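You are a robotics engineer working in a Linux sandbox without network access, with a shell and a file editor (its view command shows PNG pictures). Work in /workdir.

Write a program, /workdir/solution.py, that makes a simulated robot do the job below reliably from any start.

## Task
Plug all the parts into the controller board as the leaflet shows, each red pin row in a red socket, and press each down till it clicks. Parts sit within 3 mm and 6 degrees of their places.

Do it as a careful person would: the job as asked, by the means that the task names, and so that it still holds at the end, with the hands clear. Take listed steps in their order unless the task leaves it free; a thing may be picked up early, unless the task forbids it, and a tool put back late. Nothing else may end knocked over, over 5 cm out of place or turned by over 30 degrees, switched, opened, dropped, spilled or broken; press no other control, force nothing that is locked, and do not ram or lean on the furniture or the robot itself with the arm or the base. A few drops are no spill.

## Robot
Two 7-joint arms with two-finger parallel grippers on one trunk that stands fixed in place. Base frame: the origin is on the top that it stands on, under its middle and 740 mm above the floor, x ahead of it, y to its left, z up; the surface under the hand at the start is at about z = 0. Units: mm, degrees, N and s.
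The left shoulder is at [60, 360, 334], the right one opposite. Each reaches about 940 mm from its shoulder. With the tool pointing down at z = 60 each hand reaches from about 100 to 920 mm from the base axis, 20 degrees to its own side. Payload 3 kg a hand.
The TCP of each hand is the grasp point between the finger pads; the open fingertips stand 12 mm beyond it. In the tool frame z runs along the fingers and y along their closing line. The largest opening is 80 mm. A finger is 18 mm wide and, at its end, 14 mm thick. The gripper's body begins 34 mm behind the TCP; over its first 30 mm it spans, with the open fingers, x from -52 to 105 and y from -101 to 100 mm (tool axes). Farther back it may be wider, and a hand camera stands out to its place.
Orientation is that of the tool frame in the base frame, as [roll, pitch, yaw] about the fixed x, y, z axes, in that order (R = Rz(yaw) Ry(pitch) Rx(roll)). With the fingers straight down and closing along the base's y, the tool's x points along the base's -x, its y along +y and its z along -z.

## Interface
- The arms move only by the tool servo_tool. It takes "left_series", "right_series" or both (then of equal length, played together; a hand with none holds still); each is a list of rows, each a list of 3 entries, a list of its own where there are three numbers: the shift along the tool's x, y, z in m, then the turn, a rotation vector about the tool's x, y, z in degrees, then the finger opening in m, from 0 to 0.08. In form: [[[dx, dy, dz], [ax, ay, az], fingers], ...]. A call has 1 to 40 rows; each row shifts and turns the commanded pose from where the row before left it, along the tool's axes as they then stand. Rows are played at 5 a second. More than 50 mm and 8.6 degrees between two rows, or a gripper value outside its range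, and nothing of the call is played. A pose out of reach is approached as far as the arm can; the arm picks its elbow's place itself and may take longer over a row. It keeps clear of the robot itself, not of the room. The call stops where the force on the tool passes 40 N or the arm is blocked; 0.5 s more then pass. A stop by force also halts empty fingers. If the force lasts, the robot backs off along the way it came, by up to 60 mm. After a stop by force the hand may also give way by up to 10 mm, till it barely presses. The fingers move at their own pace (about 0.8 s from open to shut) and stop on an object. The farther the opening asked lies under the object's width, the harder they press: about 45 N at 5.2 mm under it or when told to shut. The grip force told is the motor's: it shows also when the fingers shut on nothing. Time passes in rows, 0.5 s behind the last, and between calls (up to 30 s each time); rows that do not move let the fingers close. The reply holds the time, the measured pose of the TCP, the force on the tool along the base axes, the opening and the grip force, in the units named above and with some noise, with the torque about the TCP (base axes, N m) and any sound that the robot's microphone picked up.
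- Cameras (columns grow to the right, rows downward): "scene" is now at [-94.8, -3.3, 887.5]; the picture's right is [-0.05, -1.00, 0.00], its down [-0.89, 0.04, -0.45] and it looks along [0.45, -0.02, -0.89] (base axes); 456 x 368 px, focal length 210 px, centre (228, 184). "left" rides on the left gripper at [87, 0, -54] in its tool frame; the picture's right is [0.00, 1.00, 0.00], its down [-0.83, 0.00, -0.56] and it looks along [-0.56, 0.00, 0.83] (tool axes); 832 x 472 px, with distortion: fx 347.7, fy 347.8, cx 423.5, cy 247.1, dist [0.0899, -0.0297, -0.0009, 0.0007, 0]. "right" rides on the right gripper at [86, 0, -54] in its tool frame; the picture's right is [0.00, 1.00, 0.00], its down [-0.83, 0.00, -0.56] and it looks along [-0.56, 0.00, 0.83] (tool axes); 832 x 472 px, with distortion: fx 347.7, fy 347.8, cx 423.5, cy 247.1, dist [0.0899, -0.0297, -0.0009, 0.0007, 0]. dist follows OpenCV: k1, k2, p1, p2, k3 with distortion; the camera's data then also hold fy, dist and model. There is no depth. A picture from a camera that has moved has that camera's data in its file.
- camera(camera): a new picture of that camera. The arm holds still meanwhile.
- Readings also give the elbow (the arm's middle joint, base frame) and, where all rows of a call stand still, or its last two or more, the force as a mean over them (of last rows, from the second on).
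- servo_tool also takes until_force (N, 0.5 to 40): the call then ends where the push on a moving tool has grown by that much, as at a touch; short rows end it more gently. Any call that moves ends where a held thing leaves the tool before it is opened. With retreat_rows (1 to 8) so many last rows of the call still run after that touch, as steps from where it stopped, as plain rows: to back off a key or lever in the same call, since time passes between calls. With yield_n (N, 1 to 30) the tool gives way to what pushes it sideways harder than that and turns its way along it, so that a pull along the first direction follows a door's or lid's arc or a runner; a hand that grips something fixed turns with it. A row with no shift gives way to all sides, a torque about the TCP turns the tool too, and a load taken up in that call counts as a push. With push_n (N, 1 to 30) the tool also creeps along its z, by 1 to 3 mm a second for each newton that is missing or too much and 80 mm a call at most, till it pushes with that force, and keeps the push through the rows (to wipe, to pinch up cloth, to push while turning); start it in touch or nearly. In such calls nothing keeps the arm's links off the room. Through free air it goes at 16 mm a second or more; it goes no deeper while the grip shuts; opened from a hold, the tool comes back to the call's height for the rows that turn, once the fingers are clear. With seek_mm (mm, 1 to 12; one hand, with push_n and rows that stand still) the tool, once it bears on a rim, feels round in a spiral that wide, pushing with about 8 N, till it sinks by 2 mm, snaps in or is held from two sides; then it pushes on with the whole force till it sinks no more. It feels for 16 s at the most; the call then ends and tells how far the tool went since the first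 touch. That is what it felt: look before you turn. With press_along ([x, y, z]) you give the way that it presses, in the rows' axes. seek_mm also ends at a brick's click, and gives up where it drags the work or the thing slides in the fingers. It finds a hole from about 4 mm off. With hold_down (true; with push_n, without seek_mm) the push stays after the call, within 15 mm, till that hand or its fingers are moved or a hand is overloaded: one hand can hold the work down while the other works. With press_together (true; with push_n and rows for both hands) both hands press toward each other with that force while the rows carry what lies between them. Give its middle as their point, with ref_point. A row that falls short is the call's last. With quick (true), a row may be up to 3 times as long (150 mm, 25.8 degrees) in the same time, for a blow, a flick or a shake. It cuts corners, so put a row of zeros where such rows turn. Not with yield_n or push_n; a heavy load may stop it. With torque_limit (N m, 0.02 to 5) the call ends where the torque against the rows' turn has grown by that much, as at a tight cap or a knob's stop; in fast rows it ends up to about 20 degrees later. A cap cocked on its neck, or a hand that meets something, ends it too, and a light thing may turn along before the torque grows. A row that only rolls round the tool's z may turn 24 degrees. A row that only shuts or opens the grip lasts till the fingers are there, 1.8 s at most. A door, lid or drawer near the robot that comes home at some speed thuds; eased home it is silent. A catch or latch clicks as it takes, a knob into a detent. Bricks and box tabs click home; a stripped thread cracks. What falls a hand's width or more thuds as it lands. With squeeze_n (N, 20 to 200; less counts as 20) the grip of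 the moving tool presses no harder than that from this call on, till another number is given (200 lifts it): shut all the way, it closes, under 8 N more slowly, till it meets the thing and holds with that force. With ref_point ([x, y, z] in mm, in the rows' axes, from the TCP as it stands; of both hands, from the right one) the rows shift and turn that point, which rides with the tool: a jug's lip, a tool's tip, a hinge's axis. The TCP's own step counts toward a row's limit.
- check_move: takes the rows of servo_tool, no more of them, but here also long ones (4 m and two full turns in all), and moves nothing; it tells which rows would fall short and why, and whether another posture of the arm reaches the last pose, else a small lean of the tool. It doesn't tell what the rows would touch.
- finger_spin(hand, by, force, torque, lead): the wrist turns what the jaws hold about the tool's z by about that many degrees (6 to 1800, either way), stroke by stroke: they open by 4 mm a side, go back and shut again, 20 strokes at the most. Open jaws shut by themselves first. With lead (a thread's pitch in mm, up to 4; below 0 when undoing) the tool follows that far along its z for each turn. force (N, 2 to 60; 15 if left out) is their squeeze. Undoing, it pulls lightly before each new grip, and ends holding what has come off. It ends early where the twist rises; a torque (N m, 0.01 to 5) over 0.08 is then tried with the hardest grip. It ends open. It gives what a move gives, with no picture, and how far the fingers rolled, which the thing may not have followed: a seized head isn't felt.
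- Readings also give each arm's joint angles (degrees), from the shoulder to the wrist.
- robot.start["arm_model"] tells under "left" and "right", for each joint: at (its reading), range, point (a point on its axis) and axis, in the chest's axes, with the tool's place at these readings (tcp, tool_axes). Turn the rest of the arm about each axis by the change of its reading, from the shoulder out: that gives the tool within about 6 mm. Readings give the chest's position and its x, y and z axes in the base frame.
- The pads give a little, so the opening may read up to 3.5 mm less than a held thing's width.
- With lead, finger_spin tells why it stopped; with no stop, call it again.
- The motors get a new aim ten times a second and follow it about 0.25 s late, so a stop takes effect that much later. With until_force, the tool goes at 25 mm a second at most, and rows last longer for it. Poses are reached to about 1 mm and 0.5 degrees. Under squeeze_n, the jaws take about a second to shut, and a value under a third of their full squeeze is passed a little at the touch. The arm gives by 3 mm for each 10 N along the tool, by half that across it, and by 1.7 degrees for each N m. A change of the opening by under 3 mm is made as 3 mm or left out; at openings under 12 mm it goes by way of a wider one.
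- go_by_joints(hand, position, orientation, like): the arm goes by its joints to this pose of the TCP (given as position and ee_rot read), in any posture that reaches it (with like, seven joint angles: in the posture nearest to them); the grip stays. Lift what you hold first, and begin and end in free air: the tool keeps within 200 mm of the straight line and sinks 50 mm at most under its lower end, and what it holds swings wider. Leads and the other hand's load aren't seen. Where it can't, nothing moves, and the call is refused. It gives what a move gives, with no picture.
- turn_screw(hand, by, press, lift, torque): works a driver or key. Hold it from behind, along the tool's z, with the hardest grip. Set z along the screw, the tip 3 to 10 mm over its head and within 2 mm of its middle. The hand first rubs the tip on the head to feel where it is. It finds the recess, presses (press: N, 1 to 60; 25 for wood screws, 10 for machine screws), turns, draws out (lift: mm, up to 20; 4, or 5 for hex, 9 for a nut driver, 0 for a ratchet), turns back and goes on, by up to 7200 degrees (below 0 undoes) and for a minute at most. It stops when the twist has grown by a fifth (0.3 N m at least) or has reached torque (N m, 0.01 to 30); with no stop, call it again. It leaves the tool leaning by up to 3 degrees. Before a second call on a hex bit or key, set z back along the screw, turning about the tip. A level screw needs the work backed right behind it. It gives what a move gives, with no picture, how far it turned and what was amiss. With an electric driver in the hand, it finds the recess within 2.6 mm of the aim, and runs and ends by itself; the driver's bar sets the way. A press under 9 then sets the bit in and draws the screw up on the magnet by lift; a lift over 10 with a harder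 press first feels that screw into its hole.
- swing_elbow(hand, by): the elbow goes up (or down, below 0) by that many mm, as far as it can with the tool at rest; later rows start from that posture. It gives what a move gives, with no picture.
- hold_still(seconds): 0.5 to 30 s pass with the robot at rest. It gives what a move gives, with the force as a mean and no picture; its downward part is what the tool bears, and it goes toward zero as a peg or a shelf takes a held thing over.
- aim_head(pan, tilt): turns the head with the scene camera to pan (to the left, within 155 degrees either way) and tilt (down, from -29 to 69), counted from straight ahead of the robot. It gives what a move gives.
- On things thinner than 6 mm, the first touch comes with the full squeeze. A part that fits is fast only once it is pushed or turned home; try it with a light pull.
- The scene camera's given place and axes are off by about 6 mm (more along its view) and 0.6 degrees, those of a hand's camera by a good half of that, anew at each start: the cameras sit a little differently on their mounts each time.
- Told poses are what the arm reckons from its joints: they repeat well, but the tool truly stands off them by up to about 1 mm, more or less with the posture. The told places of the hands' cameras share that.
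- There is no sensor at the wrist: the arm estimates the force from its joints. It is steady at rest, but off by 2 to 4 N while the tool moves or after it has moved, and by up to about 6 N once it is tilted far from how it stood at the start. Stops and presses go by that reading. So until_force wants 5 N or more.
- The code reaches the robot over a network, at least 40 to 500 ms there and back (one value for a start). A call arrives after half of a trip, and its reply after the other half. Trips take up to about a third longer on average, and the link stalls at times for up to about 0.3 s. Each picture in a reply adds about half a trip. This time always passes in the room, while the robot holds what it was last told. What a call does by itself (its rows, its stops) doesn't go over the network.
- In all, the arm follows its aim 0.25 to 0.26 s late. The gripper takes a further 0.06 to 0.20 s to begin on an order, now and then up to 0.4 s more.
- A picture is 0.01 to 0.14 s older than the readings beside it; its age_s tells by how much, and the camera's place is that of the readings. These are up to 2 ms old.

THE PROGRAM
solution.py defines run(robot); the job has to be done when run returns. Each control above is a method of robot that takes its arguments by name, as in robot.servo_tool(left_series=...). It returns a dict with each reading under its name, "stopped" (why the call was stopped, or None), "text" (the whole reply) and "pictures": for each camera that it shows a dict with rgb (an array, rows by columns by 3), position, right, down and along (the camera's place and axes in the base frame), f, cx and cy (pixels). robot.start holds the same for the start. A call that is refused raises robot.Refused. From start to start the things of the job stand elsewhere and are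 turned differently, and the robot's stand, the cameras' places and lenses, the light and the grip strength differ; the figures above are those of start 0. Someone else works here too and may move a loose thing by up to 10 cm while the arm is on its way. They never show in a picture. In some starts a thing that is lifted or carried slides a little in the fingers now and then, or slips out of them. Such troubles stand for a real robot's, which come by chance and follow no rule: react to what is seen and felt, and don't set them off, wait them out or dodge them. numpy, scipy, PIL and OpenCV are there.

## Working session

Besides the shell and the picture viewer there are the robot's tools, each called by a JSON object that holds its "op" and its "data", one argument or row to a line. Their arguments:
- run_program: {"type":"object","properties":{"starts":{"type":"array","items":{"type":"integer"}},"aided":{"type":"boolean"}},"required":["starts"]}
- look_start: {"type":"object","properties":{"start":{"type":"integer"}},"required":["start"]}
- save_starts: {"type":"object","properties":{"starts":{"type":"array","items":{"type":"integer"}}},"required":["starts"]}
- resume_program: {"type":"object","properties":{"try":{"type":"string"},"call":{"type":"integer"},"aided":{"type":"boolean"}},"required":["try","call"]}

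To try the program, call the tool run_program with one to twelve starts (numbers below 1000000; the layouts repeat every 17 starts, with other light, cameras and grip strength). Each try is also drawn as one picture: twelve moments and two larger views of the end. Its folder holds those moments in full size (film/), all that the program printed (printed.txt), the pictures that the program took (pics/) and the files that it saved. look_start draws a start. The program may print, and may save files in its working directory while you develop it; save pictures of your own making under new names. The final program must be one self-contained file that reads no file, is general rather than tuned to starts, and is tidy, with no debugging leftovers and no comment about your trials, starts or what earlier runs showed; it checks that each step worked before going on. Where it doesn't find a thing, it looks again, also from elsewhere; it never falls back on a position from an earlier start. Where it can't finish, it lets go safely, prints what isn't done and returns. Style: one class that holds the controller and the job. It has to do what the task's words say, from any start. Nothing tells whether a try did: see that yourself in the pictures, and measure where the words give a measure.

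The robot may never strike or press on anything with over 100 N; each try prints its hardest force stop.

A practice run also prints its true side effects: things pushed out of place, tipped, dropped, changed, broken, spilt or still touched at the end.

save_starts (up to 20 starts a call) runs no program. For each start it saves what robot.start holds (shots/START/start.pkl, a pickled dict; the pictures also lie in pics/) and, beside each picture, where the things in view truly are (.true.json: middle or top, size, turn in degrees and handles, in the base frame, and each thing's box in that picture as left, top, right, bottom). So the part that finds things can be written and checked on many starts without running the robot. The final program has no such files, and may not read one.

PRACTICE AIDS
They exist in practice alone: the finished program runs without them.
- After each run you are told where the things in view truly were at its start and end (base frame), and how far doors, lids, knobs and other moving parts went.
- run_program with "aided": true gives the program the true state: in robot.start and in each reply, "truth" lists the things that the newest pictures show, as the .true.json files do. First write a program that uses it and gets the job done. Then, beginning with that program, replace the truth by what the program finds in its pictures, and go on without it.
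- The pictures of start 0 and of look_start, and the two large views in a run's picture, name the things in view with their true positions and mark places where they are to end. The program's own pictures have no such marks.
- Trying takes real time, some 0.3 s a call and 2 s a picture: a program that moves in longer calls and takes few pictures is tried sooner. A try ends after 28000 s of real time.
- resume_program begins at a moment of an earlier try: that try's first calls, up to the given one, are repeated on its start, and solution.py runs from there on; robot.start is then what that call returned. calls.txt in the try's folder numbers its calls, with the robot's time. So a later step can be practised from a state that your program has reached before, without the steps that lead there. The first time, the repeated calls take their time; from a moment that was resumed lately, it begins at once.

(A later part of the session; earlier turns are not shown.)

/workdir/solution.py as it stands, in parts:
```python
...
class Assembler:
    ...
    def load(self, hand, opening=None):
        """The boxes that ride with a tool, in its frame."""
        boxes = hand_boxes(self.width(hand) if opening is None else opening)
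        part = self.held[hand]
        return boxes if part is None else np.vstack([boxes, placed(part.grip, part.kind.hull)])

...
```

View /tmp/a.png

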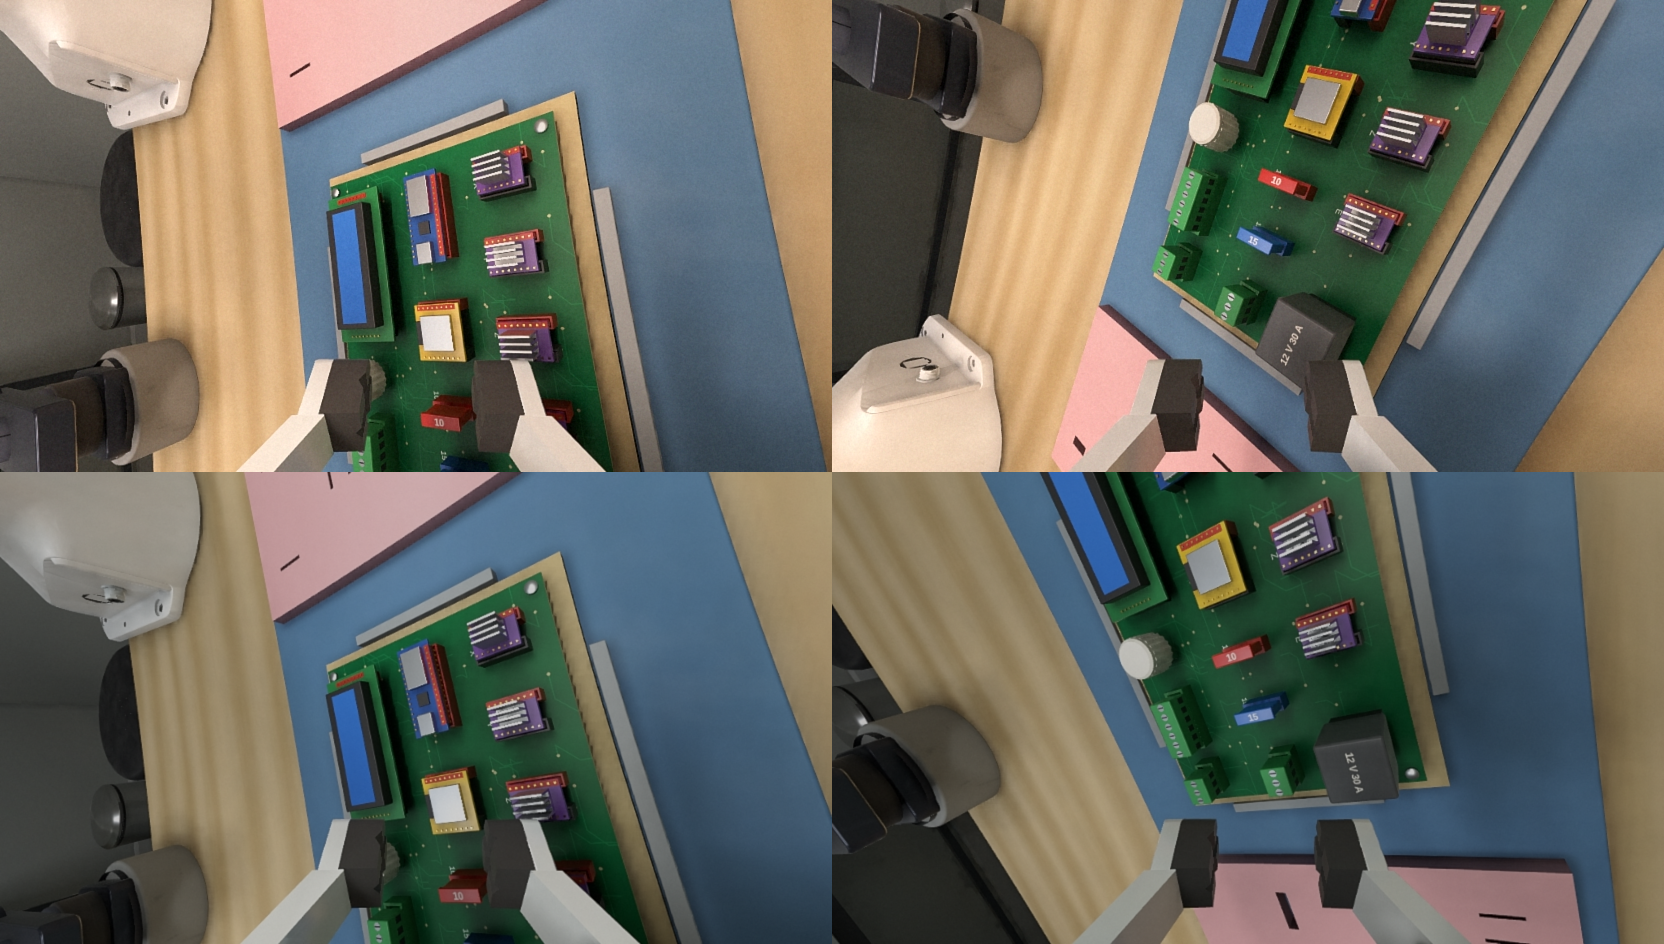

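```bash
cd /workdir; grep -n 'def start_afresh' -A14 solution.py; grep -n 'def get_bearings' -A28 solution.py; grep -n 'def empty_hands' -A16 solution.py; sed -n 1133,1152p solution.py; python3 - <<'E'
import glob,os,json
for run in ['025_start101']+[f'026_start{s}' for s in range(102,111)]:
    fs=sorted(glob.glob(f'runs/{run}/pics/*.json'),key=lambda f:int(os.path.basename(f).split('_')[0]))
    out=''
    for f in fs:
        j=json.load(open(f)); z=j['position'][2]
        out+='S' if 'scene' in f else str(min(9,int(z//50)))
    print(run[-3:],out)
E
```

```text
1651:    def start_afresh(self):
1652-        """Look the whole work place over again, from other places, for all parts that are not plugged in."""
1653-        views = self.get_bearings(jitter=25)
1654-        if views:
1655-            self.parts = self.plugged()
1656-            self.take_stock(views)
1657-
1658-    def locate(self, kind):
1659-        """A loose part of a kind, measured just now; one that lies on the board comes first."""
1660-        self.empty = []
1661-        for attempt in range(4):
1662-            if not any(part.kind is kind for part in self.loose()) or (kind in self.missing() and not attempt):
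1663-                self.start_afresh()
1664-            parts = sorted([part for part in self.loose() if part.kind is kind],
1665-                           key=lambda part: part.tries - 5 * self.over_board(part.pose))
1494:    def get_bearings(self, jitter=0):
1495-        """Find the kit, calibrate the cameras on it, and take pictures of all that lies round it."""
1496-        for hand in HANDS:
1497-            self.asked[hand] = 80
1498-            self.glide(hand, shift(z=max(350 - self.tool(hand)[2, 3], 1)) @ self.tool(hand))
1499-        overviews = []
1500-        for x, y in ((330, 190), (430, 260), (260, 130)):
1501-            overviews += [self.look_at(hand, np.array([x, y * SIDE[hand], 0]), 480, 0, 85) for hand in HANDS]
1502-            if self.find_kit([view for view in overviews if view]):
1503-                break
1504-        else:
1505-            return []
1506-        near, wide, boards = [], [], []
1507-        for hand in HANDS:
1508-            self.travel(OTHER[hand], self.rest_posture(OTHER[hand]))
1509-            views, side = self.calibrate(hand), SIDE[hand]
1510-            if not views:
1511-                return []
1512-            boards.append(self.board)
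1513-            near += views
1514-            places = [(-250 * side, -90, -60 * side), (-230 * side, 90, 0)] + [(-450 * side, 30, 0)] * (jitter > 0)
1515-            wide += self.survey(hand, self.random.normal(places, jitter))
1516-        self.move_board(boards[0] @ twist(untwist(inverse(boards[0]) @ boards[1]) / 2))
1517-        self.mat = self.board @ pose(turn("z", 180 * (self.board[1, 0] * self.mat[1, 0] < 0)))
1518-        patches = [whole_picture(view, shaped(placed(self.board, BOARD.boxes[:2]))) for view in wide]
1519-        self.mat = align(TRAY, patches, self.mat, (20, 20, 0.01), (0.01, 0.01, 10), smears=(2, 1, 1, 0))
1520-        self.find_leaflet(wide)
1521-        return near + wide
1522-
2016:    def empty_hands(self):
2017-        """Put down what is held, and look for what has been lost."""
2018-        for hand, part in self.held.items():
2019-            if part is None:
2020-                continue
2021-            self.glide(hand, shift(z=max(100 - self.tool(hand)[2, 3], 0)) @ self.aim[hand], pace=5, rest=4,
2022-                       until_force=10)
2023-            if self.width(hand) > 2:
2024-                self.put_down(hand)
2025-            else:
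2026-                self.held[hand] = None
2027-                self.fingers(hand, 80)
2028-                self.forget(part, self.tool(hand)[:3, 3])
2029-
2030-    # ----- plugging in -----
2031-
2032-    def line_up(self, hand, view, step, twin):
    def width(self, hand):
        return self.reading[hand + "_width"]

    def force(self, hand):
        return np.array(self.reading[hand + "_force"], float)

    def listen(self, reply):
        self.clicks += bool(re.search(r"heard:.*(snap|click)", reply["text"]))
        return reply

    def moved(self, hand, reply, goal):
        """Take in the reply to a move; tells whether the tool got to the goal, give or take its load."""
        self.reading = self.listen(reply)
        slack = 5 + 0.4 * np.linalg.norm(self.force(hand))
        arrived = not reply["stopped"] and apart(self.tool(hand), goal)[0] < slack
        self.aim[hand] = goal if arrived else self.tool(hand)
        need("left the tool" not in (reply["stopped"] or ""), "it slips out of the fingers")
        return arrived

    def glide(self, hand, *stations, pace=25.0, rest=0, **options):
101 7S8995445544455332232425332233222122323332233435222332332333221413222332222233333525314153223323323222332223232223322423232333222415222332224152223322222332324223333
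102 6S899444554445533223333432333335253323333353533323332322233333322313232332223322222332553322222332332332355994445554445553322443355332553333333433233333233233223334323332232222223222443522233225344322332223242223323333233333
103 8S899544554455533223334323322234252322333321113323323331253442223322222332553323323332332333225343323332332335533225344323332243443233322424322233222223322323223333
104 7S799445555445533233223323323332332333233563322544432333125243222332222233235533323323332353533323332253444444222332222233224435222331254553233323222332232223333
105 7S7994445554555332323223323224132323332242323233323323332212133131222332222233233233333332333233322222332322233231314221311423144132323332222233232322332222233222223333
106 6S69944455444553323544433232323424232333221415323233352533323332222233222223322222332332333222223323323222222132223323242422333222223333232223333
107 7S7995445544455332334353233323343532333225444332333233334323332222233222223333323333353543323332332244342223323322232252533233311424332233333322222332224223333
108 6S899444554445523224445332323335253323222233243233323222333332223141422224223322222332222233222223322534324242223322424324253233323322514122333553323141533233322222333333233333
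109 7S69954455444553323232233233233322544433233322323332333222223322322233233233325533223333323222332222232222233535353323232232314553323329954455544455533323324141522222552255995445554445552223333321233232223323323223333
110 7S8994445544455332233333223323222231323232313323323232334435323332222233222223333323332232233223414221112223323322242522222333424332333222223322222332333233333
```

```bash
cd /workdir && python3 - <<'E'
import glob,os,json
from PIL import Image, ImageDraw
rows=[]
for run in ['026_start102','026_start109']:
    fs=sorted(glob.glob(f'runs/{run}/pics/*.json'),key=lambda f:int(os.path.basename(f).split('_')[0]))
    z=[json.load(open(f))['position'][2] for f in fs]
    for i in range(10,len(fs)):
        if z[i]>=450 and z[i-1]<450: rows.append(fs[i-6:i])
W,H=520,295
im=Image.new('RGB',(W*3,H*2*len(rows)))
d=ImageDraw.Draw(im)
for r,row in enumerate(rows):
    for i,f in enumerate(row):
        p=((i%3)*W,(2*r+i//3)*H)
        im.paste(Image.open(f.replace('.json','.png')).resize((W,H),Image.LANCZOS),p); d.text((p[0]+4,p[1]+4),f[9:].replace('pics/',''),fill=(255,255,0))
im.save('/tmp/a.png'); print(im.size)
E
```

```text
(1560, 1770)
```

View /tmp/a.png

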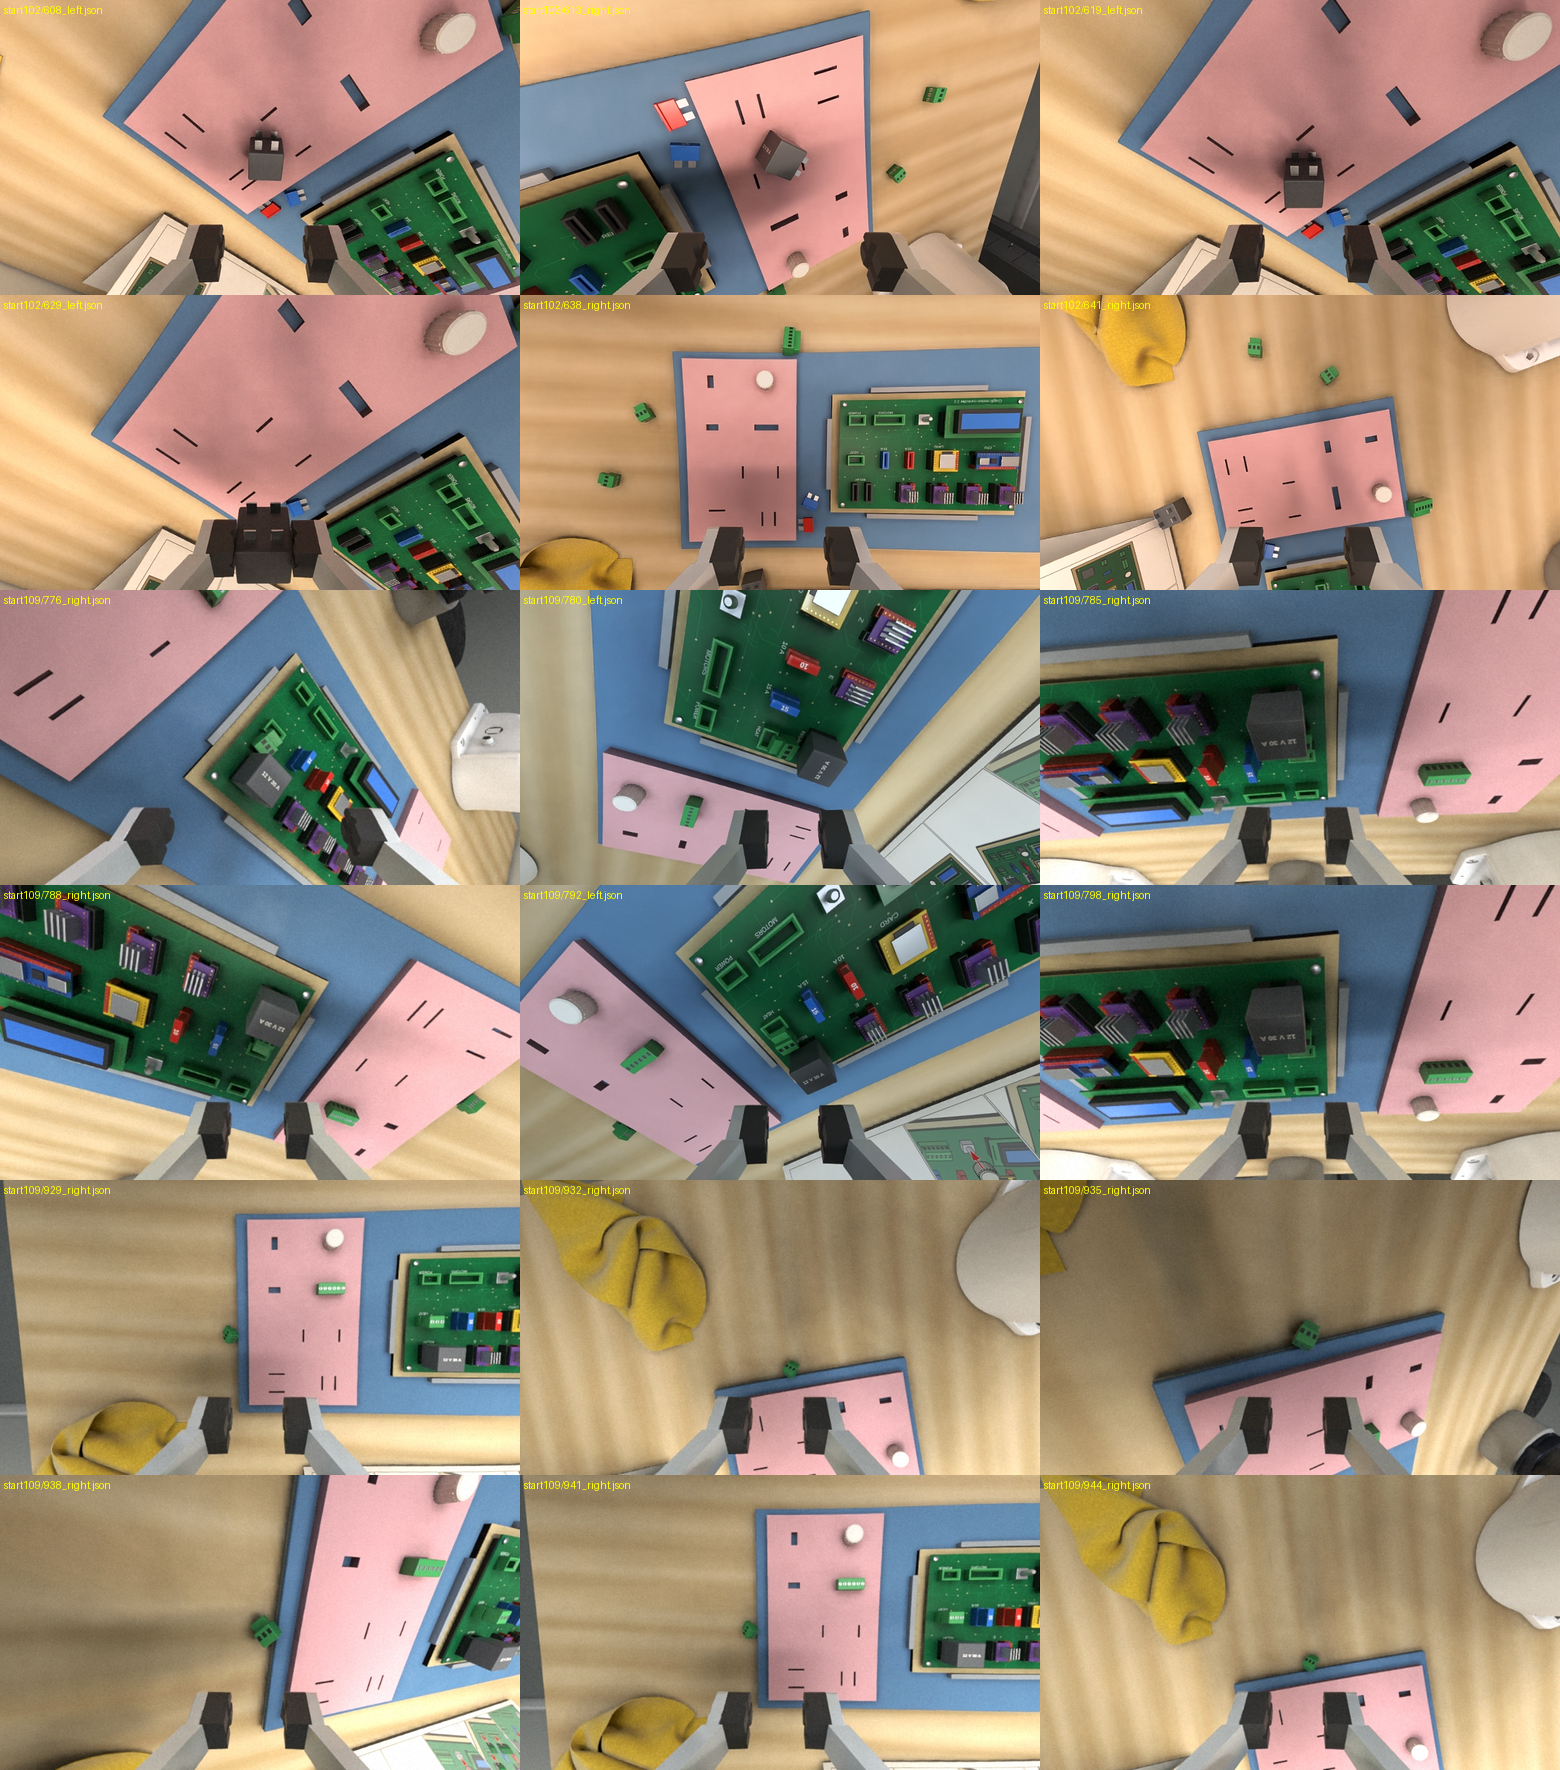

